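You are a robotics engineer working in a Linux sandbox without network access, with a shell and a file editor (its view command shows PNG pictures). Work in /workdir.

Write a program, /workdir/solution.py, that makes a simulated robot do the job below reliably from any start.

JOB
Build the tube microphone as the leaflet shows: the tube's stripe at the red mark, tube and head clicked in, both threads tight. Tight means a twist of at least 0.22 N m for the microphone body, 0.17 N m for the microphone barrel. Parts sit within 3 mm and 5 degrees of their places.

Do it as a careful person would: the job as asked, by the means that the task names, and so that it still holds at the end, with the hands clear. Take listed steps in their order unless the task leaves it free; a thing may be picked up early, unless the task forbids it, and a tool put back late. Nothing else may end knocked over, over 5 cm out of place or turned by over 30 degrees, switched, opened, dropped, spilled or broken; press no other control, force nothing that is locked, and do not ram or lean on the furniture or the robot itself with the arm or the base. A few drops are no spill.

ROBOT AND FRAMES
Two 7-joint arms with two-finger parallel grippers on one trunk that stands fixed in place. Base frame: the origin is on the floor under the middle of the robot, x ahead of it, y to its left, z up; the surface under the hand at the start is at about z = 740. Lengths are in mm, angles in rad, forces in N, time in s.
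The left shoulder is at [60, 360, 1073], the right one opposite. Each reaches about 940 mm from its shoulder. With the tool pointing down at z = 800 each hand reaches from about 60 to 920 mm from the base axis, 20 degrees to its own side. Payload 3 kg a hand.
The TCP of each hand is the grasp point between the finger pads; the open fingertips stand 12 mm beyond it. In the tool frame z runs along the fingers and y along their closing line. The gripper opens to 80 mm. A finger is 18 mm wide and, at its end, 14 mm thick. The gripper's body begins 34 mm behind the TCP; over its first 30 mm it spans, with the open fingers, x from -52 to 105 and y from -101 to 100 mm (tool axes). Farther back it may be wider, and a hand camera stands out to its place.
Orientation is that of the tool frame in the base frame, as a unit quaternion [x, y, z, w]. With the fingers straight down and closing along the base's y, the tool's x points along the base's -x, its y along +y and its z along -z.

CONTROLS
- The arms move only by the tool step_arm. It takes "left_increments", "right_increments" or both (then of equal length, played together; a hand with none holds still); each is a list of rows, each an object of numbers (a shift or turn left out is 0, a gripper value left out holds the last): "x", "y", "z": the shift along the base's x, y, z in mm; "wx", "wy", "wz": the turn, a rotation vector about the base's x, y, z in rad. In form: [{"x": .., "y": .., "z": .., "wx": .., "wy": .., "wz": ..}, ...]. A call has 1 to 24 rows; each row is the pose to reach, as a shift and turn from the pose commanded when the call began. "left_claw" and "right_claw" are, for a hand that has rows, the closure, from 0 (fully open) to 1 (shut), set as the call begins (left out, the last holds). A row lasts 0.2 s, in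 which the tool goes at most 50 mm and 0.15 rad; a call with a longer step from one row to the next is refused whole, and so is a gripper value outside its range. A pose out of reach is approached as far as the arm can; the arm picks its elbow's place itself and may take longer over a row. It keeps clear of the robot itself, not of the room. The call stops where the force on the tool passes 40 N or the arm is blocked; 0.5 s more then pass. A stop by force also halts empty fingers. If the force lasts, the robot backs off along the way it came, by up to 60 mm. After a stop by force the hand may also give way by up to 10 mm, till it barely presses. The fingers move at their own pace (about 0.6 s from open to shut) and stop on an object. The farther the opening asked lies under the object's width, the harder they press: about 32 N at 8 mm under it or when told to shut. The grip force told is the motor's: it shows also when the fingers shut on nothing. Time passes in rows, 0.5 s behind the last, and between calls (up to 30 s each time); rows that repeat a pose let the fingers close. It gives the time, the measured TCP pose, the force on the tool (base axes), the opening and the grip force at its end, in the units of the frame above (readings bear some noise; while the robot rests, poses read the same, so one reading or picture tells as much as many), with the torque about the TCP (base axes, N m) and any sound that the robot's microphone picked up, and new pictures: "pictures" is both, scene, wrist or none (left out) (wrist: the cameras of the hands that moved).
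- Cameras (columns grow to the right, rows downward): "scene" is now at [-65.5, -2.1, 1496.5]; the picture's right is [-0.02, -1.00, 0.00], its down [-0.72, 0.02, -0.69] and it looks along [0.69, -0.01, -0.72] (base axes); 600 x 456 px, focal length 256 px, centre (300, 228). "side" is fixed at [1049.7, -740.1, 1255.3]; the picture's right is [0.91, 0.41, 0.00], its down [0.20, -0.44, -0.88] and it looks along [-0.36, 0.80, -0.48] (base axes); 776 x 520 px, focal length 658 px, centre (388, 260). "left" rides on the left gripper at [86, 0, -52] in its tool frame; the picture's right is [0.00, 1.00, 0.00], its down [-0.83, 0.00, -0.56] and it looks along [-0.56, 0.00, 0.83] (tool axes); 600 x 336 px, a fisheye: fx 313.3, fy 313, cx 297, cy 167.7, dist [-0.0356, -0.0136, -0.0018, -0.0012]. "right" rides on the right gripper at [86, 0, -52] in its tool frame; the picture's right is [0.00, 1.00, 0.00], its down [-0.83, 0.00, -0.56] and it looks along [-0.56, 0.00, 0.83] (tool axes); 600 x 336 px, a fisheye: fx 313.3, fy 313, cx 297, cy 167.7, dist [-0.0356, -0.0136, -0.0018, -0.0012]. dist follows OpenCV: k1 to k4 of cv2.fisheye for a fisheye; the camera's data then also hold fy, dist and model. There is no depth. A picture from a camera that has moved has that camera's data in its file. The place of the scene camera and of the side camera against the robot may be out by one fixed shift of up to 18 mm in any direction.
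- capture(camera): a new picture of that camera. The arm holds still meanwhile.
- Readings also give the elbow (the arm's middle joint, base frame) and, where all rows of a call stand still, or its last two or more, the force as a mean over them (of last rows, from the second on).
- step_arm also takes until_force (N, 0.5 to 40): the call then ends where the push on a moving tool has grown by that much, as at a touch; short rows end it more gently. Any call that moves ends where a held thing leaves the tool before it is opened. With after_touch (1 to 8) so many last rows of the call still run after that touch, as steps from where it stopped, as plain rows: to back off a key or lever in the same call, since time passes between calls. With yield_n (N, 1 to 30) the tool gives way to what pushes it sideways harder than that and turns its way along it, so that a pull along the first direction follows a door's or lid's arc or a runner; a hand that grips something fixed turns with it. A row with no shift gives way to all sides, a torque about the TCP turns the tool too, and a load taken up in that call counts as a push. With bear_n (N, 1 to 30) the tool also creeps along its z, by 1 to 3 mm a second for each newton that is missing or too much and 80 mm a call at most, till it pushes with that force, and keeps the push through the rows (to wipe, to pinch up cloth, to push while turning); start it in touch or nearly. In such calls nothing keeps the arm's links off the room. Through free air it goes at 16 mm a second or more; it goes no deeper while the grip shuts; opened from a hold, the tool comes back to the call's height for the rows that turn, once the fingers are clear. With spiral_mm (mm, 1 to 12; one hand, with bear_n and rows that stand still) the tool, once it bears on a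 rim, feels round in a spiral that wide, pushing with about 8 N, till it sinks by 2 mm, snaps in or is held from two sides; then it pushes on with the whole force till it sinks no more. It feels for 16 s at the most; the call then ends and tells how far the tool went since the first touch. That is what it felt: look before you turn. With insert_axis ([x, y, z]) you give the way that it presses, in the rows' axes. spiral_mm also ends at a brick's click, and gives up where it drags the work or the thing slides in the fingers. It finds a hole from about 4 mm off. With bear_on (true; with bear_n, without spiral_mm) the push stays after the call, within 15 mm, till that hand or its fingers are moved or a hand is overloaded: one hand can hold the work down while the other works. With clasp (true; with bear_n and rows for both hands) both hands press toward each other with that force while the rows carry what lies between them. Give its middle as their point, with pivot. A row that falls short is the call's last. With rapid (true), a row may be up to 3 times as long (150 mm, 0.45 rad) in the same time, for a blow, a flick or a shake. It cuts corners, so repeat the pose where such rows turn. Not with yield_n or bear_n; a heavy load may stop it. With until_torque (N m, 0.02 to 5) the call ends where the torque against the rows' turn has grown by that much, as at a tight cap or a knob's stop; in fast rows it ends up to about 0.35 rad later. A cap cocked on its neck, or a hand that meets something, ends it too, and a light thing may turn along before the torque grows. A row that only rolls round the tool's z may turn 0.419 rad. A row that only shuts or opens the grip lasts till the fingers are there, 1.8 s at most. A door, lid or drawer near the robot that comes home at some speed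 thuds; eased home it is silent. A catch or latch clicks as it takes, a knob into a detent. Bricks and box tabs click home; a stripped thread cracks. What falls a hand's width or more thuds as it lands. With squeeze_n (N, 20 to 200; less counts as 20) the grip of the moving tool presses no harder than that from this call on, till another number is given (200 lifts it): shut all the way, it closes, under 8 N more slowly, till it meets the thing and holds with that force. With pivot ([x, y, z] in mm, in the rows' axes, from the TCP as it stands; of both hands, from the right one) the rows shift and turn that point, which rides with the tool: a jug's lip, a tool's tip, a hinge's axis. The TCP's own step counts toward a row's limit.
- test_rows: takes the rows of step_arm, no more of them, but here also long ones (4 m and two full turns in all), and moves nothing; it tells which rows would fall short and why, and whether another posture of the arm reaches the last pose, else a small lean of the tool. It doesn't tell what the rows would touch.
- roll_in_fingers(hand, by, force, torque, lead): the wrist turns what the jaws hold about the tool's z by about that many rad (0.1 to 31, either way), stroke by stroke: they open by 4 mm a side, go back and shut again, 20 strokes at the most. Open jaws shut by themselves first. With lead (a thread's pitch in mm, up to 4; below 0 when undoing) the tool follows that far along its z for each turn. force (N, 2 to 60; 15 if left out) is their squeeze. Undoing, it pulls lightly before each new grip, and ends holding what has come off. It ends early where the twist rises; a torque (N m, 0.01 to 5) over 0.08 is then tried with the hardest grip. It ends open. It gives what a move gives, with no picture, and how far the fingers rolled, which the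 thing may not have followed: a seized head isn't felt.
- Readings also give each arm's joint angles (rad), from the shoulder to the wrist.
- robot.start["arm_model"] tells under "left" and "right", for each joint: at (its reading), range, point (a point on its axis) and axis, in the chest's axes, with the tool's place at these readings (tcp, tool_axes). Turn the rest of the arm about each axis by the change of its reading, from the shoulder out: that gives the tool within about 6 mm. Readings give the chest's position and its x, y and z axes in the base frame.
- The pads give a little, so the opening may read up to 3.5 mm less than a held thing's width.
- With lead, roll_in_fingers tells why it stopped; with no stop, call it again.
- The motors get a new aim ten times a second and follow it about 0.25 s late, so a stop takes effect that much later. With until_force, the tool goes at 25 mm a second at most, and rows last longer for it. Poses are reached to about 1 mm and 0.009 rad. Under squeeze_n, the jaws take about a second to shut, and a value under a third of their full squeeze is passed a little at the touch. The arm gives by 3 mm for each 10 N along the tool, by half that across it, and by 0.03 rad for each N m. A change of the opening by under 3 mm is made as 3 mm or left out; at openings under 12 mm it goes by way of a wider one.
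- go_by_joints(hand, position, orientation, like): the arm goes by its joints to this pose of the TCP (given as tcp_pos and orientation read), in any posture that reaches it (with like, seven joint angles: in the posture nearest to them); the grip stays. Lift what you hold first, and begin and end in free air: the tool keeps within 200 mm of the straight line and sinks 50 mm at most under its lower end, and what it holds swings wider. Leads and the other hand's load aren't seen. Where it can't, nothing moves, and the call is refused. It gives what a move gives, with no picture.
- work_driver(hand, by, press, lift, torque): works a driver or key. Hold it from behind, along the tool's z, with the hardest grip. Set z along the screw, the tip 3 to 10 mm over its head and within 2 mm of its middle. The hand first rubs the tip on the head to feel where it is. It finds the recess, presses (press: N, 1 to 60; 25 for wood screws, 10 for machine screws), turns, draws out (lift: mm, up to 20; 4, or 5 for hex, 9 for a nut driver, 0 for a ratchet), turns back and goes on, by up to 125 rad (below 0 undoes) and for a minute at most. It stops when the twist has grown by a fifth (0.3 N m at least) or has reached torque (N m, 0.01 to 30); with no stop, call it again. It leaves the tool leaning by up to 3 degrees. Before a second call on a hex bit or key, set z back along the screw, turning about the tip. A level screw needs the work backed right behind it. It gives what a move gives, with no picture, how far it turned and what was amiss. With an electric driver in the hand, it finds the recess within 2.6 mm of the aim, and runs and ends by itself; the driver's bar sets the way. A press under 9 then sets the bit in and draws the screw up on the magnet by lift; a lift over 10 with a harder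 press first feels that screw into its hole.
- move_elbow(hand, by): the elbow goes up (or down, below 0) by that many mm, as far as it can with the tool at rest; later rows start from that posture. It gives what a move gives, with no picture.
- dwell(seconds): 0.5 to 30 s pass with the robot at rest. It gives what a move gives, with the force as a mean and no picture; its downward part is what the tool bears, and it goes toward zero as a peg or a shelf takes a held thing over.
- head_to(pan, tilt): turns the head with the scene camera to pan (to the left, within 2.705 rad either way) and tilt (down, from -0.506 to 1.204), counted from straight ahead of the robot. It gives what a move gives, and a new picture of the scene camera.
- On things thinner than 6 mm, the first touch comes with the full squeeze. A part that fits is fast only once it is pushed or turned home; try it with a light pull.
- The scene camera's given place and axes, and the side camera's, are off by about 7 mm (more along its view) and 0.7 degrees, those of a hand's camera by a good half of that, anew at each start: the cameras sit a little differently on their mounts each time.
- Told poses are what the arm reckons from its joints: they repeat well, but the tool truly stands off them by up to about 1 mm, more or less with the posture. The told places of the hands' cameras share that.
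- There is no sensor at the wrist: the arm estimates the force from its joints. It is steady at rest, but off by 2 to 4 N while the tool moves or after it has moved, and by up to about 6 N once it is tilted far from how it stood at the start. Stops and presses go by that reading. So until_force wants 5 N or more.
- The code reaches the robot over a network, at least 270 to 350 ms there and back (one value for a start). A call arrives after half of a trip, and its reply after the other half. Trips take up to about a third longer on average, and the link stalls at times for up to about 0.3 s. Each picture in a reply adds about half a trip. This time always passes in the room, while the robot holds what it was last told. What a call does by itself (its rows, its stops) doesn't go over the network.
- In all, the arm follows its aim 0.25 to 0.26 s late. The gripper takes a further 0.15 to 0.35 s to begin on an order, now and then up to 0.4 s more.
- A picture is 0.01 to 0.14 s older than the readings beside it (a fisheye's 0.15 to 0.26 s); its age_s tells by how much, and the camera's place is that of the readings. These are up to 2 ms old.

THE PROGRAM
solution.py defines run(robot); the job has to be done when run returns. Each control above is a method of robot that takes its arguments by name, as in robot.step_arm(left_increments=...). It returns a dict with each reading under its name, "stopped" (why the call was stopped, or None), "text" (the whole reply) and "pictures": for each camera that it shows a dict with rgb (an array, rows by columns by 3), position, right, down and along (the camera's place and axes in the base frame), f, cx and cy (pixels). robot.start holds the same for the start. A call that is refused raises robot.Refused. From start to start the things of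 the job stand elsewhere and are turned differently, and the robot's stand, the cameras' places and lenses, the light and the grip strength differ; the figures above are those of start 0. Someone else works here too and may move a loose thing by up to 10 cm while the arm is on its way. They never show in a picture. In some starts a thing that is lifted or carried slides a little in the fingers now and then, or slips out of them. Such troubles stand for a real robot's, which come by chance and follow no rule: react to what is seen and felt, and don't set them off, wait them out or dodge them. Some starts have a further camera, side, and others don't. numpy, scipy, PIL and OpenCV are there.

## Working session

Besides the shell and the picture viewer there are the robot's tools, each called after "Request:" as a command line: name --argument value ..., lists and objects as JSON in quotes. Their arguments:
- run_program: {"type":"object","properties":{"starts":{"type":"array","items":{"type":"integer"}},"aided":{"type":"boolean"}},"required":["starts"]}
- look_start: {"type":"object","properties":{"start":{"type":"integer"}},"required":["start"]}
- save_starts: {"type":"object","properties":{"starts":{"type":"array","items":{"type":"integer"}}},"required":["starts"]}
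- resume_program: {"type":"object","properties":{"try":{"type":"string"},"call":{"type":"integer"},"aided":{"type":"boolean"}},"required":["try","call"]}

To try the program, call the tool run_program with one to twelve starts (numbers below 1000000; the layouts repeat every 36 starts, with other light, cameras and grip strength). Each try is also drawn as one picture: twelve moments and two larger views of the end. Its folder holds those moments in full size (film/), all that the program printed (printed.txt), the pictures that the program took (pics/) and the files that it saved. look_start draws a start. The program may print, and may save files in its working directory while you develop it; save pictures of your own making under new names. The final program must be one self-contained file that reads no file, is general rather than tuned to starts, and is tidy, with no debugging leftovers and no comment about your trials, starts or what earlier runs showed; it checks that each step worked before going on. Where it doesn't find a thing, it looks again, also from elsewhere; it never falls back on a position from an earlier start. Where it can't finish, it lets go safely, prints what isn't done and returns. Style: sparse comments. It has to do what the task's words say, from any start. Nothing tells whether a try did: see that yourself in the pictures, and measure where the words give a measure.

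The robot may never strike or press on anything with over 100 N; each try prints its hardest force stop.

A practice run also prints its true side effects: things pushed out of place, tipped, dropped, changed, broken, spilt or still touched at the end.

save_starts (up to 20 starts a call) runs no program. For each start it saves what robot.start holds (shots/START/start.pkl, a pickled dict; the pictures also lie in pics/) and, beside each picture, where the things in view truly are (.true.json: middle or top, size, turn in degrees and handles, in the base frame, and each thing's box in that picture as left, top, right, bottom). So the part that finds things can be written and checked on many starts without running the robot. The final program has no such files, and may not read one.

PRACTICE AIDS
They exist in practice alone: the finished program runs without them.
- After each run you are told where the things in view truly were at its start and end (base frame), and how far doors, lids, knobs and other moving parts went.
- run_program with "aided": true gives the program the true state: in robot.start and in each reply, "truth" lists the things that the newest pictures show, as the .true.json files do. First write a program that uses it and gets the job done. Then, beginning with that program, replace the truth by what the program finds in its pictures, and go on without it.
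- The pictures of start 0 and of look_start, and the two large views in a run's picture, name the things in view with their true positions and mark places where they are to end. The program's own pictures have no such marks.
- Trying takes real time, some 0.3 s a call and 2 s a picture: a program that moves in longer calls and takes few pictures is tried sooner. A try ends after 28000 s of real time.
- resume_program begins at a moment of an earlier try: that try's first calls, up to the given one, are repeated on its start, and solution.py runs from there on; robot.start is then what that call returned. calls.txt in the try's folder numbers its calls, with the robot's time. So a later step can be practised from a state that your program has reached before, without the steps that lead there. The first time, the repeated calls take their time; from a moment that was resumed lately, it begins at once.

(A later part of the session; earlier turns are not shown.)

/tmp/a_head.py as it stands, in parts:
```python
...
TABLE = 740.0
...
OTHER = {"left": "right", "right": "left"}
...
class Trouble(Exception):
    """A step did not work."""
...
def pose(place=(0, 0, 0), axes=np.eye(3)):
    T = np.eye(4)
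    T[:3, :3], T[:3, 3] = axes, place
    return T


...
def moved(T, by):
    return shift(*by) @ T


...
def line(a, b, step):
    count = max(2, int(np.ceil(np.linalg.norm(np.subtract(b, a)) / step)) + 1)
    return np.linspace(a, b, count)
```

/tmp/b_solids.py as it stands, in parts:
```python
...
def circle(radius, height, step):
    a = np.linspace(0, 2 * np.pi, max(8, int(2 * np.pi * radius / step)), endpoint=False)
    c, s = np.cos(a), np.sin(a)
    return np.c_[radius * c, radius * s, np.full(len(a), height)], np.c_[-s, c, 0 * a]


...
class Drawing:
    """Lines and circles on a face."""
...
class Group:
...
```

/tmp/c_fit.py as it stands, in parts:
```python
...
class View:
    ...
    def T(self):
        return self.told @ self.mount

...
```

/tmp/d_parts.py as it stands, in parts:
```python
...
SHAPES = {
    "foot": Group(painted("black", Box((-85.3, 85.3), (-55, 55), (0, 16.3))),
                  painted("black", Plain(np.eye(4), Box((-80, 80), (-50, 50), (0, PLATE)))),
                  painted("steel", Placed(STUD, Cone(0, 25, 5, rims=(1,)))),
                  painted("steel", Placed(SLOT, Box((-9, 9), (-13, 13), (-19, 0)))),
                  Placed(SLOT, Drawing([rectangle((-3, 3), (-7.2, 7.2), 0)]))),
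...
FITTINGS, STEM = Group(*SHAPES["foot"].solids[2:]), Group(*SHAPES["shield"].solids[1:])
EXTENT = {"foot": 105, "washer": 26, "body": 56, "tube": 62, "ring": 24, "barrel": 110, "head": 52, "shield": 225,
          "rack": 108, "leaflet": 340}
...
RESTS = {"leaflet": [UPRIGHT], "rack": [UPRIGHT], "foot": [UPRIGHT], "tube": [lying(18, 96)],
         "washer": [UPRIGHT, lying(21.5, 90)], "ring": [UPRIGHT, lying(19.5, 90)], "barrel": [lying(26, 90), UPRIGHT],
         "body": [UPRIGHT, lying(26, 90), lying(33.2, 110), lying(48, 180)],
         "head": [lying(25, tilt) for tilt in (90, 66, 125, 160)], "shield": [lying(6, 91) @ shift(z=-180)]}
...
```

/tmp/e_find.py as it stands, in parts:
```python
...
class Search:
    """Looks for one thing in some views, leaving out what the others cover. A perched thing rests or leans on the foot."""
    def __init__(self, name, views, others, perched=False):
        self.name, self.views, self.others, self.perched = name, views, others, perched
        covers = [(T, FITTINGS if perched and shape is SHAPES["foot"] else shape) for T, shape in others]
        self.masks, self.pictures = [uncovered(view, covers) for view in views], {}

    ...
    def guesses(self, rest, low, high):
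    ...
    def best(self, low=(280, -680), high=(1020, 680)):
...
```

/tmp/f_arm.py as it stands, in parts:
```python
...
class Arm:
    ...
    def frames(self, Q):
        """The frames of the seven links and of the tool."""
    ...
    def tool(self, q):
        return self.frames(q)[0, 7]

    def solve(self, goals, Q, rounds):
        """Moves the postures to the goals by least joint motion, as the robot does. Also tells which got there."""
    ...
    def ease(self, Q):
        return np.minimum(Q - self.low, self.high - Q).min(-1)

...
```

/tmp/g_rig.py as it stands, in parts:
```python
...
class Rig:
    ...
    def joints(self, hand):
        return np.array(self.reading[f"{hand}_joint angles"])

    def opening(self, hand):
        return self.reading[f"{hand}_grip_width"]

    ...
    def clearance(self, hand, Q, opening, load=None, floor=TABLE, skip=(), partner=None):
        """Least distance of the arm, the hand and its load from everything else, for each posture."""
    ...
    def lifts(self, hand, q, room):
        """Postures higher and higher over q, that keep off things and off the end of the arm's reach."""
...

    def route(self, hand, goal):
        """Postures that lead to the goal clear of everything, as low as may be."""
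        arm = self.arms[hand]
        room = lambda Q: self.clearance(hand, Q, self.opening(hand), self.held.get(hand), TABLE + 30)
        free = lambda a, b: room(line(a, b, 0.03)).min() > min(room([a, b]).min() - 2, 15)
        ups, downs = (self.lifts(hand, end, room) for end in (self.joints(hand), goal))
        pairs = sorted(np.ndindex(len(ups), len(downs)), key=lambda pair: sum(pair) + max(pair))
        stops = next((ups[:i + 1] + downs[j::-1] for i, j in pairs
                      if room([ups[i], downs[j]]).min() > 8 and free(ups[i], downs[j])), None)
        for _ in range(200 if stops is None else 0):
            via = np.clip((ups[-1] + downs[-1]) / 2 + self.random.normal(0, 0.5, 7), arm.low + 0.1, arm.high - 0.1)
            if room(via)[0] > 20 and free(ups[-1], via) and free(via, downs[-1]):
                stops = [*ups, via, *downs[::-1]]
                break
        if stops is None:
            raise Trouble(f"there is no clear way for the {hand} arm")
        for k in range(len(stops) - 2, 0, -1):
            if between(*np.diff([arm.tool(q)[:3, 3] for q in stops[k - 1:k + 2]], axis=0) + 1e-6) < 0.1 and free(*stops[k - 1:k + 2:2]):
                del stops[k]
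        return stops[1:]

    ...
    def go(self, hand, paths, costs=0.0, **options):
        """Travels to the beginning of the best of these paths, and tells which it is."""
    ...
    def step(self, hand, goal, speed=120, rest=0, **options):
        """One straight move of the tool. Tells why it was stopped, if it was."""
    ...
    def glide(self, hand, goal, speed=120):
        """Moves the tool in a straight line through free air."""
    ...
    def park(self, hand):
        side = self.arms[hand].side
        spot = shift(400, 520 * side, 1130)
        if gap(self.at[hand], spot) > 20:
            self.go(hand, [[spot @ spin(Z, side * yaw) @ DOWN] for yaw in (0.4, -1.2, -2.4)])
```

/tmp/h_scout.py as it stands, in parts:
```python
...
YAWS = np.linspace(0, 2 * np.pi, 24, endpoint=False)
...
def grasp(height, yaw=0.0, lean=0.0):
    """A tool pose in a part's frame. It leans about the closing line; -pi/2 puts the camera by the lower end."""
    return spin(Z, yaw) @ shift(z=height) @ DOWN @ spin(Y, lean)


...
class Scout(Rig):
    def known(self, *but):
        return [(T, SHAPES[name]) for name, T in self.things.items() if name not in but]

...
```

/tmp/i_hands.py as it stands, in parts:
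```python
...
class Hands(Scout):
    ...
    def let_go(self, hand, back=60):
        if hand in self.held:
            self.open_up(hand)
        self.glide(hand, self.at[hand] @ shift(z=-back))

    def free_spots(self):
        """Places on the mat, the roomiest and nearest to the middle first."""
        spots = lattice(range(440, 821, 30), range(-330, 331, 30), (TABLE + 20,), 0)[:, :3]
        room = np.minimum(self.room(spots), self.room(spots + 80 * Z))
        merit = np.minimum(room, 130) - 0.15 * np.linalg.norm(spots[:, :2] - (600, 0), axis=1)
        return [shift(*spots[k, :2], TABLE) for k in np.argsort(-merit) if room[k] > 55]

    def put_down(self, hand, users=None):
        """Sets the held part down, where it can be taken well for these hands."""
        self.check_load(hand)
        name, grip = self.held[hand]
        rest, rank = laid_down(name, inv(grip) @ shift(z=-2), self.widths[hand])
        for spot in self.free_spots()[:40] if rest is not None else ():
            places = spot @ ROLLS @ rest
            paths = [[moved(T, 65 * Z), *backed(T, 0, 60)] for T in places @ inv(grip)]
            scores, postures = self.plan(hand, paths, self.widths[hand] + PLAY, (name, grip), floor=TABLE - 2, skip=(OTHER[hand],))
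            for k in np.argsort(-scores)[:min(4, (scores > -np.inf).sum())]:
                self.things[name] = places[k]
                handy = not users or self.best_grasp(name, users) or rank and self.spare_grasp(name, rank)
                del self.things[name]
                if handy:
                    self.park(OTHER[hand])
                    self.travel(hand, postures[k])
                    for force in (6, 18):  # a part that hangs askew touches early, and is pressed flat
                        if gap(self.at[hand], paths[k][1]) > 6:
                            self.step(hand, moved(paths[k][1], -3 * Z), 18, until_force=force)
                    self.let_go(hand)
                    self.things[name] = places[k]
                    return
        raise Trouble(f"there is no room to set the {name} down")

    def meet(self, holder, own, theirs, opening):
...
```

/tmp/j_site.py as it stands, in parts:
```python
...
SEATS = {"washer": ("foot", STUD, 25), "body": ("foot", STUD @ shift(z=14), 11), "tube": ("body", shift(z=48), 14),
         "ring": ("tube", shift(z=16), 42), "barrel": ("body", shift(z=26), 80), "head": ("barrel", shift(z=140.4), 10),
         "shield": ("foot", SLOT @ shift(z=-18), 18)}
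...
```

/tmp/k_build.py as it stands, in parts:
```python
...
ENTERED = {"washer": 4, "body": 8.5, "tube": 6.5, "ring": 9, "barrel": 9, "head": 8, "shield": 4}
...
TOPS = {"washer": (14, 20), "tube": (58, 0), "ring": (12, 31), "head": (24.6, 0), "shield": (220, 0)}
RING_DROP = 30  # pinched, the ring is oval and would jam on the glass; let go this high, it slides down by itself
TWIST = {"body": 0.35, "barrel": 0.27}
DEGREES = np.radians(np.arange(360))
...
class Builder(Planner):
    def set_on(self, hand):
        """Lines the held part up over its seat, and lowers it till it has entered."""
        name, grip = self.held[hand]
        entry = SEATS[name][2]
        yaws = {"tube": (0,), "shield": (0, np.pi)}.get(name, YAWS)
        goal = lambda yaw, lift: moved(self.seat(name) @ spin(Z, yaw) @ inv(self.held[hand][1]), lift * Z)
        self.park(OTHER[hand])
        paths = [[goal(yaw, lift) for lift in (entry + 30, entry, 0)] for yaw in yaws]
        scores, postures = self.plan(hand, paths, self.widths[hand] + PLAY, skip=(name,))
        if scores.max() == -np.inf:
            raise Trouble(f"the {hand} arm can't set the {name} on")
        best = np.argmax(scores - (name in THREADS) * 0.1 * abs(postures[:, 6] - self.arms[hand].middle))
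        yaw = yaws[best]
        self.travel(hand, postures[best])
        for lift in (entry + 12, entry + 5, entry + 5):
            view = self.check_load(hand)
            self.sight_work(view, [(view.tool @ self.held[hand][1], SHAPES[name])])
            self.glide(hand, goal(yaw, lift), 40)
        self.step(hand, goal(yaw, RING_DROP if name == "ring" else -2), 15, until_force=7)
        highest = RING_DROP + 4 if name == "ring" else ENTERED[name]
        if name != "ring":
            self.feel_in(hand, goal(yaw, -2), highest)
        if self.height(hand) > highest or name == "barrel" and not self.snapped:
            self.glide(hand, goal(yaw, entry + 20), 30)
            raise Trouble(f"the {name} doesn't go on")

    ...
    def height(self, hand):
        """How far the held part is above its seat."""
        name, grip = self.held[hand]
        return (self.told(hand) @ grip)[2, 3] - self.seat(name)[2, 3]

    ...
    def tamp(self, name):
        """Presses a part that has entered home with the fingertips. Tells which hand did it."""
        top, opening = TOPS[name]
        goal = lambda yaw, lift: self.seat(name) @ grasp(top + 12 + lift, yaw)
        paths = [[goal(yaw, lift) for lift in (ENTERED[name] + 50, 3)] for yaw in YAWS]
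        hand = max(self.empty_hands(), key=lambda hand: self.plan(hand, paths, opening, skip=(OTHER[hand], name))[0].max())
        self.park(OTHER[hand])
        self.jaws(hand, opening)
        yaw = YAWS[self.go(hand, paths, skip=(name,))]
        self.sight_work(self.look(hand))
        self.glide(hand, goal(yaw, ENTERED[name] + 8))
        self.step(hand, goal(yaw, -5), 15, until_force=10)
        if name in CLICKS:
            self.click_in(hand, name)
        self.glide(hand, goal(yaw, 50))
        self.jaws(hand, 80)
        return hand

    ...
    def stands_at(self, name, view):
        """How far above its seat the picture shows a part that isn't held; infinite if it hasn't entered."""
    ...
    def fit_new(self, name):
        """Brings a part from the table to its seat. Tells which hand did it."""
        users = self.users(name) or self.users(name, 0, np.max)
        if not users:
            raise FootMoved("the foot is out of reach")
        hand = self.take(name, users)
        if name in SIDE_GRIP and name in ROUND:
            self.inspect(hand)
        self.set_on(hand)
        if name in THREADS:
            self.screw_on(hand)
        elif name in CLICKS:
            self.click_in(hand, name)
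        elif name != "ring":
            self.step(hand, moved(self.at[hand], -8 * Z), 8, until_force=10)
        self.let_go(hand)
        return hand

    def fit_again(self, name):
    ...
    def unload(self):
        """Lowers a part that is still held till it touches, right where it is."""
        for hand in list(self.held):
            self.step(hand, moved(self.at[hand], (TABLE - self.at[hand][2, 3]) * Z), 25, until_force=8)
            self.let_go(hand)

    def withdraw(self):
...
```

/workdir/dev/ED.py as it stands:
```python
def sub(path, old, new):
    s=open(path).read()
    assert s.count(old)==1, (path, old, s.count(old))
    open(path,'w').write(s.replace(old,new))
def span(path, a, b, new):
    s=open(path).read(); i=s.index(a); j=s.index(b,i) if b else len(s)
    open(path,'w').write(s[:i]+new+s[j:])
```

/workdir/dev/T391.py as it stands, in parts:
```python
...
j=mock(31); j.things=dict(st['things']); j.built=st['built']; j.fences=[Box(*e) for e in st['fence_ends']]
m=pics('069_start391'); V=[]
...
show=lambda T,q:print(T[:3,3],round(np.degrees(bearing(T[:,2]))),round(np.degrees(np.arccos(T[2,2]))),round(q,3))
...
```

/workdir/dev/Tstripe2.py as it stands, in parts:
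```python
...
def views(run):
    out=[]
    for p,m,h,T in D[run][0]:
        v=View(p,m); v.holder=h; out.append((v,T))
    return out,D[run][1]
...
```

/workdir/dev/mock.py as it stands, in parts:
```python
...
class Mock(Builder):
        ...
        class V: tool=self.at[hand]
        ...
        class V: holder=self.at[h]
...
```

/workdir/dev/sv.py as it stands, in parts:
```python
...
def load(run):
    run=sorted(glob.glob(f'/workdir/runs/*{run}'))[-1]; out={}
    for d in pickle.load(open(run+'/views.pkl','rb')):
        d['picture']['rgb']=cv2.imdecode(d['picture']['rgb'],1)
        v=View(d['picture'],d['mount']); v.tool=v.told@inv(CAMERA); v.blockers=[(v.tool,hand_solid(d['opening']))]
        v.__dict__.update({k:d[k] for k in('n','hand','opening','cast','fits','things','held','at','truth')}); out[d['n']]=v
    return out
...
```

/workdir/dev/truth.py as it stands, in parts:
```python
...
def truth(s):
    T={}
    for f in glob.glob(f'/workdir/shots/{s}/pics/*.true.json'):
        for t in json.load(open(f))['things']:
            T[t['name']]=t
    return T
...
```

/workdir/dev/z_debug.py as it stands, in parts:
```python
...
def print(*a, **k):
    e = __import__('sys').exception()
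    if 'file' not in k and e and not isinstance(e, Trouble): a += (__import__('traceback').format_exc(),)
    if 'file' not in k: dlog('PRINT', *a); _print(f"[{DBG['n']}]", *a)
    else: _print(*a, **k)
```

View /tmp/a.png

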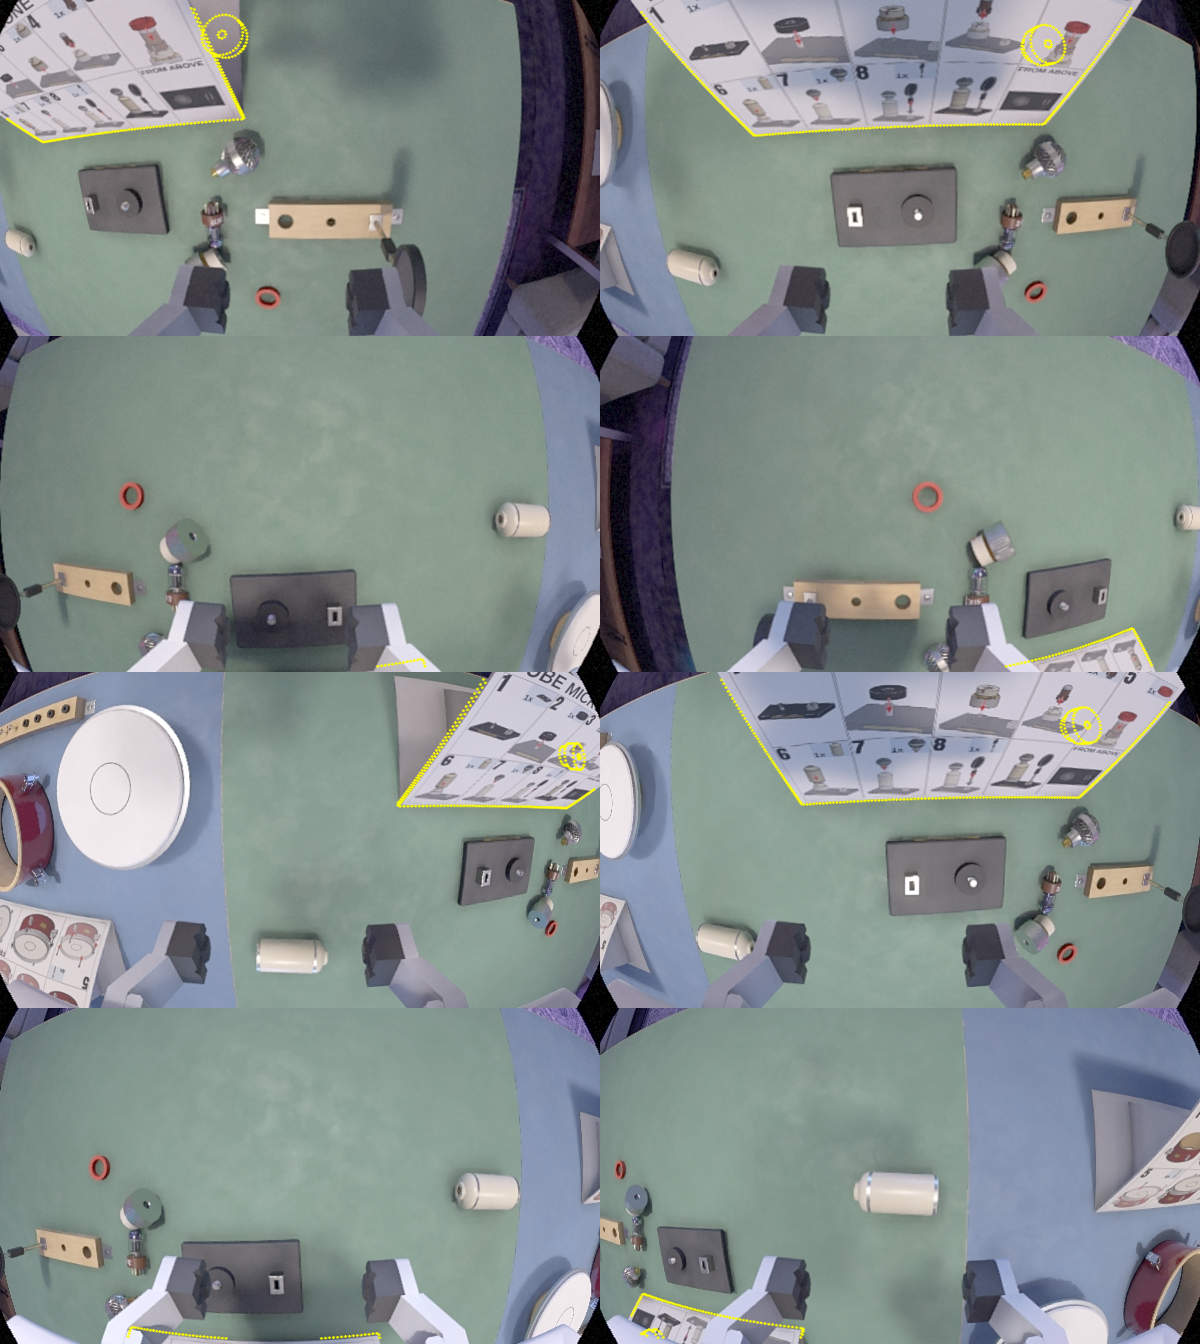

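```bash
cd /workdir/dev; cat a_head.py b_solids.py; cat ED.py; cat Tcolour.py | head -40
```

```text
"""Builds the tube microphone. Lengths are in mm, angles in rad, poses are 4x4 matrices."""
import re
from collections import namedtuple
from functools import cached_property

import cv2
import numpy as np
from scipy.spatial.transform import Rotation

TABLE = 740.0
HANDS = ("left", "right")
OTHER = {"left": "right", "right": "left"}
X, Y, Z = np.eye(3)


class Trouble(Exception):
    """A step did not work."""


class Refusal(Trouble):
    """The robot did not accept a call."""


class FootMoved(Trouble):
    """The foot is not where it was last seen."""


SETBACKS = (Trouble, LookupError, ValueError)  # the last two come of pictures that show nothing to fit to


def second(pair):
    return pair[1]


# ---------------------------------------------------------------- geometry

def unit(v):
    return v / np.linalg.norm(v, axis=-1, keepdims=True)


def turn(vector):
    return Rotation.from_rotvec(np.array(vector, float)).as_matrix()


def rotvec(matrix):
    return Rotation.from_matrix(matrix).as_rotvec()


def pose(place=(0, 0, 0), axes=np.eye(3)):
    T = np.eye(4)
    T[:3, :3], T[:3, 3] = axes, place
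    return T


def shift(x=0.0, y=0.0, z=0.0):
    return pose((x, y, z))


def spin(axis, angle):
    return pose(axes=turn(axis * angle))


def inv(T):
    return np.linalg.inv(T)


def put(T, points):
    return np.asarray(points, float) @ T[:3, :3].T + T[:3, 3]


def moved(T, by):
    return shift(*by) @ T


def bearing(v):
    return np.arctan2(v[1], v[0])


def wrap(angle):
    return (angle + np.pi) % (2 * np.pi) - np.pi


def between(a, b):
    return np.arccos(np.clip(np.dot(unit(a), unit(b)), -1, 1))


def gap(A, B):
    return np.linalg.norm(A[:3, 3] - B[:3, 3])


def blend(A, B, share):
    return pose(A[:3, 3] + share * (B[:3, 3] - A[:3, 3]), turn(share * rotvec(B[:3, :3] @ A[:3, :3].T)) @ A[:3, :3])


def line(a, b, step):
    count = max(2, int(np.ceil(np.linalg.norm(np.subtract(b, a)) / step)) + 1)
    return np.linspace(a, b, count)


# ---------------------------------------------------------------- solids
# Each gives its distance to points, and its outline from an eye as points with tangents.

def join(pieces):
    pieces = list(pieces) or [(np.zeros((0, 3)), np.zeros((0, 3)))]
    return tuple(np.concatenate(column) for column in zip(*pieces))


def circle(radius, height, step):
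    a = np.linspace(0, 2 * np.pi, max(8, int(2 * np.pi * radius / step)), endpoint=False)
    c, s = np.cos(a), np.sin(a)
    return np.c_[radius * c, radius * s, np.full(len(a), height)], np.c_[-s, c, 0 * a]


def stroke(a, b, step):
    ends = line(a, b, step)
    points = (ends[1:] + ends[:-1]) / 2
    return points, np.tile(unit(ends[-1] - ends[0]), (len(points), 1))


class Cone:
    def __init__(self, low, high, radius, top=None, bore=0.0, rims=(0, 1), clear=False):
        self.low, self.high, self.bore, self.rims, self.clear = low, high, bore, rims, clear
        self.radii = (radius, radius if top is None else top)

    def distance(self, p):
        r, z = np.hypot(p[..., 0], p[..., 1]), p[..., 2]
        side = r - np.interp(z, (self.low, self.high), self.radii)
        if self.bore:
            side = np.maximum(side, self.bore - r)
        ends = np.maximum(self.low - z, z - self.high)
        return np.minimum(np.maximum(side, ends), 0) + np.hypot(np.maximum(side, 0), np.maximum(ends, 0))

    def outline(self, eye, step):
        heights = (self.low, self.high)
        pieces = [circle(r, heights[i], step) for i in self.rims for r in (self.radii[i], self.bore) if r]
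        slope = (self.radii[1] - self.radii[0]) / (self.high - self.low)
        cosine = (self.radii[0] + slope * (eye[2] - self.low)) / max(np.hypot(*eye[:2]), 1e-6)
        if abs(cosine) < 1:
            for a in bearing(eye) + np.arccos(cosine) * np.array([-1, 1]):
                ends = [(r * np.cos(a), r * np.sin(a), z) for r, z in zip(self.radii, heights)]
                pieces.append(stroke(*ends, step))
        return join(pieces)


class Ball:
    clear = False

    def __init__(self, height, radius):
        self.centre, self.radius = Z * height, radius

    def distance(self, p):
        return np.linalg.norm(p - self.centre, axis=-1) - self.radius

    def outline(self, eye, step):
        ray = eye - self.centre
        back = self.radius ** 2 / np.linalg.norm(ray)
        across = unit(np.cross(ray, (0.31, 0.77, 0.56)))
        axes = np.c_[across, np.cross(unit(ray), across), unit(ray)]
        points, tangents = circle(np.sqrt(max(self.radius ** 2 - back ** 2, 1)), back, step)
        return points @ axes.T + self.centre, tangents @ axes.T


class Dome(Ball):
    def outline(self, eye, step):
        points, tangents = super().outline(eye, step)
        upper = points[:, 2] > self.centre[2]
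        return points[upper], tangents[upper]


class Box:
    clear = False

    def __init__(self, xs, ys, zs):
        self.ends = np.array([xs, ys, zs], float)

    def distance(self, p):
        out = np.maximum(self.ends[:, 0] - p, p - self.ends[:, 1])
        return np.minimum(out.max(-1), 0) + np.linalg.norm(np.maximum(out, 0), axis=-1)

    def outline(self, eye, step):
        corner = lambda k: [self.ends[i, k >> i & 1] for i in range(3)]
        return join(stroke(corner(k), corner(k | 1 << i), step)
                    for k in range(8) for i in range(3) if not k >> i & 1)


class Placed:
    """A solid at a pose."""

    def __init__(self, T, solid):
        self.T, self.back, self.solid, self.clear = T, inv(T), solid, solid.clear

    def distance(self, p):
        return self.solid.distance(put(self.back, p))

    def outline(self, eye, step):
        points, tangents = self.solid.outline(put(self.back, eye), step)
        return put(self.T, points), tangents @ self.T[:3, :3].T


class Plain(Placed):
    """A solid at a pose that shows no edges to rely on."""

    def outline(self, eye, step):
        return join([])


class Drawing:
    """Lines and circles on a face."""
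    clear = True

    def __init__(self, lines=(), circles=()):
        self.lines, self.circles = lines, circles

    def distance(self, p):
        return np.full(p.shape[:-1], np.inf)

    def outline(self, eye, step):
        pieces = [stroke(a, b, step) for corners in self.lines for a, b in zip(corners, corners[1:])]
        for x, y, z, radius in self.circles:
            points, tangents = circle(radius, z, step)
            pieces.append((points + (x, y, 0), tangents))
        return join(pieces)


class Group:
    clear = False

    def __init__(self, *solids):
        self.solids = solids

    def distance(self, p):
        return np.min([s.distance(p) for s in self.solids], axis=0)

    def hides(self, p):
        return sum((s.distance(p) < -0.15 for s in self.solids if not s.clear), np.zeros(p.shape[:-1], bool))

    def outline(self, eye, step):
        return join(s.outline(eye, step) for s in self.solids)


def painted(colour, solid):
    solid.colour = colour
    return solid


def rectangle(xs, ys, z):
    return [(xs[i], ys[j], z) for i, j in ((0, 0), (1, 0), (1, 1), (0, 1), (0, 0))]


def seen(points, eye, things):
    """Which points no thing, given as (pose, shape), hides from the eye."""
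    rays = eye - points
    reach = np.r_[np.geomspace(0.4, 8, 9), np.arange(11, 60, 3.5), np.arange(60, 260, 7)]
    reach = np.minimum(reach, np.linalg.norm(rays, axis=1, keepdims=True) - 20)
    probes = points[:, None] + unit(rays)[:, None] * reach[..., None]
    free = np.ones(len(points), bool)
    for T, shape in things:
        free[free] = ~shape.hides(put(inv(T), probes[free])).any(1)
    return free

def sub(path, old, new):
    s=open(path).read()
    assert s.count(old)==1, (path, old, s.count(old))
    open(path,'w').write(s.replace(old,new))
def span(path, a, b, new):
    s=open(path).read(); i=s.index(a); j=s.index(b,i) if b else len(s)
    open(path,'w').write(s[:i]+new+s[j:])
exec(open('/workdir/dev/sv.py').read().split("if __name__")[0]); exec(open('/workdir/dev/off.py').read().split("if __name__")[0].split('\n',1)[1])
def sets():
    for f in sorted(glob.glob('/workdir/runs/*/views.pkl')):
        d=os.path.dirname(f)
        if glob.glob(d+'/cp_*_foot.pkl'): yield os.path.basename(d)
def survey(run):
    V=list(load(run).values())[:8]; V={h:[v for v in V if v.hand==h] for h in HANDS}
    for h in HANDS:
        c=mat_colour(V[h]); find_mount(V[h])
        for v in V[h]: v.cast=c
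    return V['left']+V['right']
if __name__=='__main__':
  for run in sets():
    s=int(run.split('start')[1]); W=world(s%36); V=survey(run); out=[]
    for name,colour,pts in (('rack','wood',lattice((-40,-20,20,40),(-15,15),(20,),0)[:,:3]),('foot','black',lattice((-65,0,20),(-35,35),(19,),0)[:,:3]),('foot','steel',lattice((47,58),(-10,10),(38,),0)[:,:3]),('ring','red',circle(16.5,12,8)[0])):
        for h in HANDS:
            t=[]
            for v in V:
                if v.hand==h:
                    P=put(W.things[name],pts); uv=v.project(P); ok=v.within(uv)&seen(P,v.eye,[*W.known(name),*v.blockers])
                    t+=list((sample(v.logs,uv)[ok]-v.cast)@TONES)
            out.append(' '.join(f'{x:5.2f}' for x in np.median(t,0)) if len(t)>2 else ' '*17)
    print(run[-8:],' | '.join(out),flush=True)
```

```bash
cd /workdir/dev; python3 - <<'E'
from ED import *
sub('d_parts.py','''EXTENT = {''','''EASEL = Group(Drawing([[(x, y, z) for x in (-213, 213) for y, z in ((-98, 0), (56, 266), (100, 0))]]))  # the leaflet's corners
EXTENT = {''')
sub('e_find.py','''        covers = [(T, FITTINGS if perched and shape is SHAPES["foot"] else shape) for T, shape in others]
''','''        stand_ins = {SHAPES["leaflet"]: EASEL, SHAPES["foot"]: FITTINGS if perched else SHAPES["foot"]}
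        covers = [(T, stand_ins.get(shape, shape)) for T, shape in others]
''')
E
cat > T391b.py <<'E'
exec(open('/workdir/dev/T391.py').read().split("if __name__=='__main__':\n  print")[0])
for W in (V[:8],V):
    S=Search('body',W,j.known()); show(*S.best())
S=Search('body',V[:8],j.known())
for r in RESTS['body']:
    for s,G in S.guesses(r,(280,-680),(1020,680)): show(G,s)
cv2.imwrite('/tmp/a.png',np.vstack([np.hstack([(v.picture['rgb'][...,::-1]*(0.5+0.5*m[...,None])).astype('uint8') for v,m in zip(V[k:k+2],S.masks[k:k+2])]) for k in (0,4,6)]))
E
python3 T391b.py
```

```text
[678.87 168.86 773.17] 120 109 0.316
[658.7  189.34 788.  ] -115 180 0.232
[660. 192. 740.] 0 0 0.323
[584. 196. 740.] 0 0 0.27
[660. 160. 740.] 0 0 0.249
[ 424. -504.  740.] 0 0 0.244
[612. 196. 766.] -8 90 0.393
[664. 164. 766.] 90 90 0.375
[624. 164. 766.] 37 90 0.369
[624. 228. 766.] -53 90 0.346
[676.  168.  773.2] 120 110 0.355
[680.  176.  773.2] 165 110 0.329
[616.  164.  773.2] 37 110 0.313
[668.  212.  773.2] -143 110 0.313
[ 280. -384.  788.] 0 180 0.422
[664. 188. 788.] 0 180 0.415
[580. 192. 788.] 0 180 0.35
[1012. -104.  788.] 0 180 0.341
```

View /tmp/a.png

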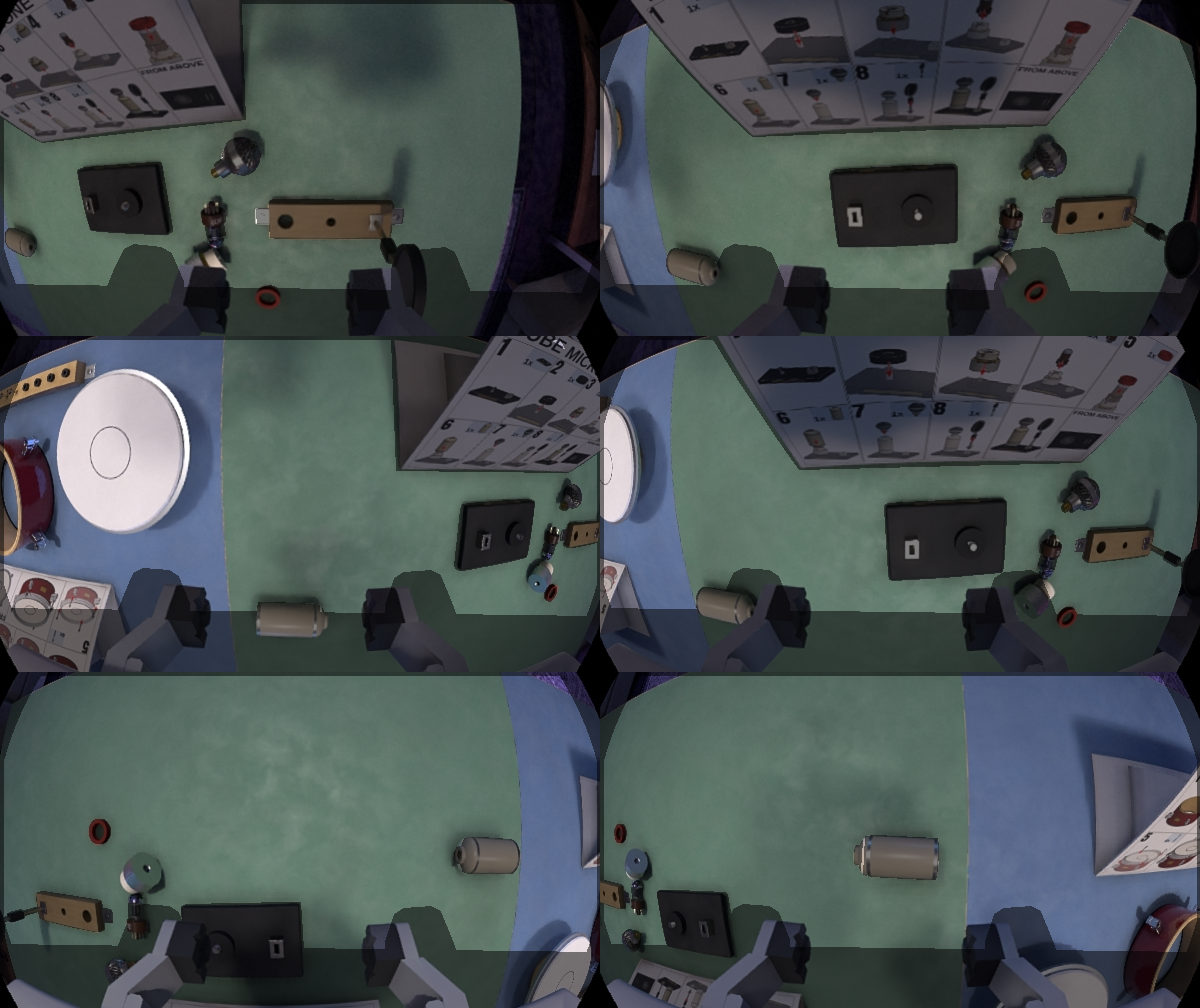

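```bash
cd /workdir/dev; cat main_x.py; echo ------; cat main_y.py; echo -----; cat main_r.py; echo ----; cat sv.py; cat Tstand.py
```

```text
def run(robot):
    job = Builder(robot)
    R = np.random.default_rng(int(robot.start['left_tcp_pos'][0]*10))
    try:
        job.survey()
        job.persist('foot', job.place_foot, 4)
        def drop(name):
            choice = job.best_grasp(name, HANDS) or job.spare_grasp(name)
            if not choice or not job.pick(name, choice): raise Trouble('no pick')
            hand = choice.hand
            job.glide(hand, moved(job.at[hand], 25 * Z), 60)
            _, grip = job.held[hand]
            P = job.at[hand] @ grip
            B = put(P, BULK[name][:, :3])
            aimat = put(job.things['foot'], np.array([*R.uniform(-1, 1, 2) * (75, 50), 0]))
            d = np.r_[aimat[:2] - B.mean(0)[:2], TABLE + 62 - B[:, 2].min()]
            job.go(hand, [[shift(*aimat) @ spin(Z, a) @ shift(*-aimat) @ moved(job.at[hand], d)] for a in YAWS], skip=(OTHER[hand],))
            del job.held[hand]
            job.jaws(hand, 80)
            job.call('dwell', seconds=2)
            job.glide(hand, job.at[hand] @ shift(z=-50))
            job.look(hand)
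            dlog('DROPPED', TR(name), TR('foot'))
        def fetch(name):
            for _ in range(4):
                if job.held: break
                if name not in job.things: raise Trouble('not seen')
                choice = job.spare_grasp(name)
                if not choice:
                    job.caution = 0.3
                    choice = job.spare_grasp(name)
                if not choice: job.push_clear(name)
                elif job.pick(name, choice): job.glide(choice.hand, moved(job.at[choice.hand], 25 * Z), 60)
            if not job.held: raise Trouble('not taken')
            job.empty()
        for name in ['washer', *R.permutation(LOOSE[:5])[:3]][::-1]:
            name = str(name)
            if not job.persist(name, lambda: drop(name), 1):
                job.persist(name, job.empty, 1); job.find([n for n in LOOSE if n not in job.things]); continue
            job.find([name]); checkpoint(job, 'found_' + name)
            T = job.things.get(name)
            print('FOUND', name, T is not None and (job.perched(name, T), _P(T), put(T, BULK[name][:, :3]).mean(0)), TR(name))
            ok = job.persist(name, lambda: fetch(name), 3)
            print('FETCHED', name, ok)
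            if not ok: job.empty()
        job.withdraw()
    finally: dump()
------
_any = any_grasps
def any_grasps(name, T): return [g for g in _any(name, T) if g.cost == 3]
def run(robot):
    job = Builder(robot)
    try:
        job.survey()
        def fetch(name):
            job.caution = 0.5
            choice = job.spare_grasp(name)
            if not choice: raise Trouble('no grasp')
            print('lean', np.arccos(-(job.things[name] @ choice.grasp.pose)[2, 2]).round(2), TR(name))
            if not job.pick(name, choice): raise Trouble('no pick')
            print('width', job.widths[choice.hand])
            job.glide(choice.hand, moved(job.at[choice.hand], 25 * Z), 60)
            job.empty()
            job.spot(name, job.look(choice.hand))
            print('set down', _P(job.things[name]), TR(name))
        for name in ('washer', 'ring', 'washer', 'ring'):
            try: fetch(name)
            except Trouble as e: print('FAILED', name, e); job.empty(); job.find([name])
        job.withdraw()
    finally: dump()
-----
def run(robot):
    job = restore(robot, Builder, BLOB); DBG['n'] = 249
    try:
        job.persist('barrel', lambda: job.add('barrel'), 4); job.withdraw()
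    finally: dump()
----
"""sv.py run_dir n1 n2 ... : show logged views with fits. n:x0,y0,x1,y1 crops"""
exec(open('/workdir/dev/dv.py').read())
def load(run):
    run=sorted(glob.glob(f'/workdir/runs/*{run}'))[-1]; out={}
    for d in pickle.load(open(run+'/views.pkl','rb')):
        d['picture']['rgb']=cv2.imdecode(d['picture']['rgb'],1)
        v=View(d['picture'],d['mount']); v.tool=v.told@inv(CAMERA); v.blockers=[(v.tool,hand_solid(d['opening']))]
        v.__dict__.update({k:d[k] for k in('n','hand','opening','cast','fits','things','held','at','truth')}); out[d['n']]=v
    return out
def show(v,box=None,s=1,fits=True,gamma=0.7):
    im=(255*(v.picture['rgb'][...,::-1]/255)**gamma).astype('uint8')
    x0,y0,x1,y1=box or (0,0,*v.size)
    im=cv2.resize(im[y0:y1,x0:x1],None,fx=s,fy=s,interpolation=cv2.INTER_CUBIC)
    last={}
    for f in v.fits if fits else ():
        k=f[0],f[4]
        if f[4]!='settle' or k not in last or f[2]>last[k][2]: last[k]=f
    for i,f in enumerate(last.values()):
        for u in f[3]: cv2.circle(im,tuple(int(k) for k in ((u-(x0,y0)+.5)*s-.5)*16),10,[(0,255,255),(255,0,255),(255,255,0)][i%3],-1,cv2.LINE_AA,4)
    return im
if __name__=='__main__':
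    os.system('rm -f /tmp/a.png')
    ims=[];lab=[];box=None;s=1;cols=2;fits=True
    for a in sys.argv[1:]:
        if a.startswith('r'): V=load('start'+a[1:] if '_' not in a else a[1:])
        elif a.startswith('b'): box=tuple(map(int,a[1:].split(','))) if a[1:] else None
        elif a.startswith('s'): s=float(a[1:])
        elif a.startswith('c'): cols=int(a[1:])
        elif a=='n': fits=not fits
        else: ims.append(show(V[int(a)],box,s,fits)); lab.append(a)
    mont(ims,cols,labels=lab)
exec(open('sv.py').read().split("if __name__")[0])
NM=NAMES
order=list(SEATS)
for run in sys.argv[1:]:
    V=load(run)
    for n,v in V.items():
        f=[f for f in v.fits if f[4]=='stands_at']
        if not f: continue
        name=f[0][0]
        j=Builder.__new__(Builder); j.things=dict(v.things); j.built=['foot']+order[:order.index(name)]
        sh=[]
        _n=Scout.note
        def note(self,nm,T,q,d): sh.append((q,T)); return _n(self,nm,T,q,d)
        Scout.note=note
        try:
            h=j.stands_at(name,v,0.25); t=v.truth.get(NM[name]); s=f"{run[-3:]} {n} {name:7s} h {h:5.1f} share {sh[-1][0] if sh else -1:.2f} true z {t and t['centre'][2]} tilt {t and t['tilt']}"
            if name!='shield' and name in j.things:
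                j.built.append(name); nxt=order[order.index(name)+1]; j.things.pop(nxt,None); sh.clear()
                h=j.stands_at(nxt,v,0.25); s+=f"   | absent {nxt} {h:5.1f} {sh[-1][0] if sh else -1:.2f}"
            print(s)
        except Exception as e: print(run[-3:],n,name,e)
        Scout.note=_n
```

```bash
cd /workdir/dev; cat > Twash2.py <<'E'
exec(open('/workdir/dev/sv.py').read().split("if __name__")[0])
runs=[os.path.basename(os.path.dirname(f)) for f in sorted(glob.glob('/workdir/runs/0[4-7]*/views.pkl'))][int(sys.argv[1])::2]
for run in runs:
    try: V=load(run)
    except Exception as e: continue
    logs=open(f'/workdir/runs/{run}/log.txt').read()
    for n in map(int,re.findall(r'\[(\d+)\] +stands_at washer',logs)):
        if n not in V: continue
        v=V[n]; out=[]
        for top in (4,20):
            ENTERED['washer']=top
            j=Builder.__new__(Builder); j.things=dict(v.things); j.built=['foot']; sh=[]
            j.note=lambda nm,T,q,d: sh.append((q,T[2,3]-759)) or q>d
            try: h=j.stands_at('washer',v); out.append(f'{h:5.1f} ({sh[-1][0] if sh else -1:.2f} {sh[-1][1] if sh else 0:.1f})')
            except Trouble as e: out.append('foot?')
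        t=v.truth.get('shock washer')
        if out[0][:5]!=out[1][:5] or 'inf' in out[0]: print(run,n,*out,t and t['centre'],flush=True)
        else: print('.',end='',flush=True)
E
(OMP_NUM_THREADS=1 python3 Twash2.py 0 > /tmp/w0 2>&1 &  OMP_NUM_THREADS=1 python3 Twash2.py 1 > /tmp/w1 2>&1; wait); cat /tmp/w0 /tmp/w1
```

```text
...040_start232 107   3.4 (0.79 3.2)   4.1 (0.83 4.0) [693.0, -66.0, 766.0]
.......041_start270 71   3.1 (0.58 3.3)   4.7 (0.68 4.9) [683.0, 4.0, 766.0]
.043_start268 107   3.1 (0.87 3.0)   3.7 (0.87 3.6) [692.0, -67.0, 766.0]
043_start277 55   2.5 (0.80 2.5)   3.8 (0.81 3.8) [494.0, 75.0, 766.0]
..........055_start313 55   2.7 (0.84 2.7)   3.8 (0.86 3.9) [494.0, 75.0, 766.0]
.....057_start322 51   2.8 (0.65 3.0)   4.1 (0.67 4.3) [663.0, -110.0, 766.0]
......058_start334 60   4.2 (0.59 4.1)   6.7 (0.63 6.6) [696.0, -24.0, 766.0]
.......................043_start232 107   3.4 (0.77 3.3)   4.2 (0.83 4.0) [692.0, -67.0, 766.0]
.............055_start314 92   2.3 (0.75 2.8)   3.2 (0.75 3.7) [652.0, 98.0, 766.0]
...055_start322 51   inf (0.19 0.2)   inf (0.20 20.7) [663.0, -109.0, 826.0]
055_start322 54   inf (0.19 3.7)   inf (0.20 9.6) [662.0, -109.0, 837.0]
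..........058_start340 107   3.4 (0.86 3.6)   4.1 (0.87 4.2) [692.0, -66.0, 766.0]
....059_start349 55   2.5 (0.81 2.3)   3.7 (0.86 3.5) [494.0, 75.0, 766.0]
059_start351 77   2.5 (0.78 2.3)   3.4 (0.82 3.2) [415.0, 111.0, 766.0]
.062_start344 314   inf (0.14 -0.2)   inf (0.14 -0.2) [692.0, 129.0, 766.0]
...
```

```bash
cd /workdir/dev; python3 - <<'E'
from ED import *
# washer
sub('k_build.py' if 'RING_DROP = ' in open('k_build.py').read() else 'j_site.py','''TWIST = {''','''THREADED = {"ring": RING_DROP + 4, "washer": 20}  # this low, they are round the tube or the stud, and can't fall off
TWIST = {''')
f='k_build.py'
sub(f,'''        highest = RING_DROP + 4 if name == "ring" else ENTERED[name]
''','''        highest = THREADED.get(name, ENTERED[name])
''')
sub(f,'''            self.glide(hand, goal(yaw, entry + 20), 30)
''','''            self.makeshift |= name == "washer"  # held by its edge, it may have swung
            self.glide(hand, goal(yaw, entry + 20), 30)
''')
sub(f,'''        self.glide(hand, goal(yaw, ENTERED[name] + 8))
''','''        self.glide(hand, goal(yaw, SEATS[name][2] + 6))
''')
sub(f,'''            self.step(hand, moved(self.at[hand], -8 * Z), 8, until_force=10)
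        self.let_go(hand)
        return hand
''','''            self.step(hand, moved(self.at[hand], -(self.height(hand) + 8) * Z), 8, until_force=10)
        cocked = name == "washer" and self.height(hand) > ENTERED[name]
        self.let_go(hand)
        return self.tamp(name) if cocked else hand
''')
sub(f,'''        """Lowers a part that is still held till it touches, right where it is."""
        for hand in list(self.held):
            self.step(hand, moved(self.at[hand], (TABLE - self.at[hand][2, 3]) * Z), 25, until_force=8)
            self.let_go(hand)
''','''        for hand in list(self.held):
            self.lower(hand)
''')
f='i_hands.py'
sub(f,'''        raise Trouble(f"there is no room to set the {name} down")
''','''        spots = self.free_spots()[:6]
        self.park(OTHER[hand])
        self.go(hand, [[spot @ grasp(2 * EXTENT[name] + 20, yaw)] for spot in spots for yaw in YAWS[::4]])
        self.lower(hand)
''')
sub(f,'''    def free_spots(self):
''','''    def lower(self, hand):
        """Lowers the held part till it touches, and lets it go, however it lies in the fingers."""
        self.step(hand, moved(self.at[hand], (TABLE - self.at[hand][2, 3]) * Z), 25, until_force=8)
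        self.let_go(hand)

    def free_spots(self):
''')
E
grep -n "EXTENT = " -A2 d_parts.py
```

```text
41:EXTENT = {"foot": 105, "washer": 26, "body": 56, "tube": 62, "ring": 24, "barrel": 110, "head": 52, "shield": 225,
42-          "rack": 108, "leaflet": 340}
43-ROUND = ("washer", "body", "tube", "ring", "barrel", "head")
```

```bash
cd /workdir/dev; python3 - <<'E'
from ED import *
f='i_hands.py'
sub(f,'''        spots = self.free_spots()[:6]
        self.park(OTHER[hand])
        self.go(hand, [[spot @ grasp(2 * EXTENT[name] + 20, yaw)] for spot in spots for yaw in YAWS[::4]])
''','''        if users:
            return self.put_down(hand)
        self.park(OTHER[hand])
        self.go(hand, [[spot @ grasp(2 * EXTENT[name] + 20, yaw)] for spot in self.free_spots()[:6] for yaw in YAWS[::4]])
''')
f='g_rig.py'
span(f,'    def route(self, hand, goal):','        for k in range(len(stops) - 2, 0, -1):','''    def bypasses(self, arm, a, b):
        """Postures beside and above the middle of the way from a to b."""
        middle, ends = (a + b) / 2, arm.frames([a, b])[:, 7, :3, 3]
        offsets = np.vstack([circle(radius, height, 90)[0] for radius in (70, 150, 230) for height in (0, 70, 140)])
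        goals = np.array([pose(ends.mean(0) + offset, arm.tool(middle)[:3, :3]) for offset in offsets])
        Q, reached = arm.solve(goals, [middle] * len(goals), 12)
        return Q[reached & (arm.ease(Q) > 0.05)]

    def crossings(self, hand, ups, downs):
        """Ways from a posture in ups to one in downs, the low and short ones first. Loads also go round things."""
        arm, ways = self.arms[hand], [(i, [], j) for i, j in np.ndindex(len(ups), len(downs))]
        for lifted in (1, 3) if hand in self.held else ():
            i, j = min(lifted, len(ups) - 1), min(lifted, len(downs) - 1)
            ways += [(i, [via], j) for via in self.bypasses(arm, ups[i], downs[j])]
        strays = np.clip(self.random.normal((ups[-1] + downs[-1]) / 2, 0.5, (200, 7)), arm.low + 0.1, arm.high - 0.1)

        def effort(way):
            places = arm.frames([*ups[:way[0] + 1], *way[1], *downs[way[2]::-1]])[:, 7, :3, 3]
            return places[:, 2].max() + 0.2 * np.linalg.norm(np.diff(places, axis=0), axis=1).sum()

        yield from sorted(ways, key=effort)
        yield from sorted(((len(ups) - 1, [via], len(downs) - 1) for via in strays), key=effort)

    def route(self, hand, goal):
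        """Postures that lead to the goal clear of everything, as low as may be."""
        arm = self.arms[hand]
        room = lambda Q: self.clearance(hand, Q, self.opening(hand), self.held.get(hand), TABLE + 30)
        free = lambda a, b: room(line(a, b, 0.03)).min() > min(room([a, b]).min() - 2, 15)
        ups, downs = (self.lifts(hand, end, room) for end in (self.joints(hand), goal))
        for i, vias, j in self.crossings(hand, ups, downs):
            crossing = [ups[i], *vias, downs[j]]
            if (room(crossing) > [8, *[20] * len(vias), 8]).all() and all(map(free, crossing, crossing[1:])):
                break
        else:
            raise Trouble(f"there is no clear way for the {hand} arm")
        stops = [*ups[:i], *crossing, *downs[:j][::-1]]
''')
E
sed -i 's/^    print(f.{s:2d}.,round(time.time()-t0),j.ncalls,\[n for/    print(f"{s:2d}",round(time.time()-t0),j.ncalls,round(max(k[-1] for k in j.stats),1),[n for/' Tcarry.py; mkdir -p /tmp/carry_old; cp /tmp/carry*.pkl /tmp/carry_old; time ./all.sh Tcarry.py
```

```text
 0 17 275 0.3 [] 
 1 15 272 0.6 [] tube/set_on h160(110) y286(176) x583-744 L754(220)
 2 10 238 0.3 [] 
 3 23 297 0.6 [] 
 4 51 342 3.3 [] head/meet h387(87) y378(358) x505-602 L1520(367)
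 5 11 253 1.4 [] head/put_down h266(70) y475(453) x620-818 L985(519)
 6 10 230 0.3 [] 
 7 10 228 0.4 [] 
 8 10 232 0.3 [] 
 9 16 272 0.8 [] 
10 10 243 1.1 [] head/meet h278(128) y365(344) x524-636 L950(565)
11 10 234 0.3 [] 
12 13 265 0.4 [] 
13 10 224 0.3 [] 
14 9 235 0.4 [] 
15 35 345 0.9 [] head/put_down h246(68) y452(432) x489-615 L788(434)
16 38 318 0.3 [] 
17 11 246 0.7 [] 
18 16 249 0.3 [] 
19 19 277 0.7 [] 
20 18 304 0.4 [] 
21 30 274 0.6 [] 
22 13 260 0.7 [] head/put_down h245(68) y378(346) x513-705 L881(498)
23 9 248 0.4 [] 
24 51 290 0.3 [] 
25 12 256 0.6 [] 
26 27 282 0.5 [] 
27 12 243 0.4 [] 
28 11 236 0.4 [] 
29 16 267 0.6 [] 
30 22 292 1.0 [] head/put_down h242(70) y348(347) x482-626 L686(454)
31 20 252 1.2 [] head/meet h237(87) y248(248) x514-635 L820(467)
32 19 326 0.9 [] tube/put_down h259(67) y216(196) x433-653 L802(411)
33 11 236 1.4 [] 
34 12 245 0.4 [] 
35 18 264 0.3 [] 
real	5m38.483s
user	10m40.286s
sys	0m6.018s
```

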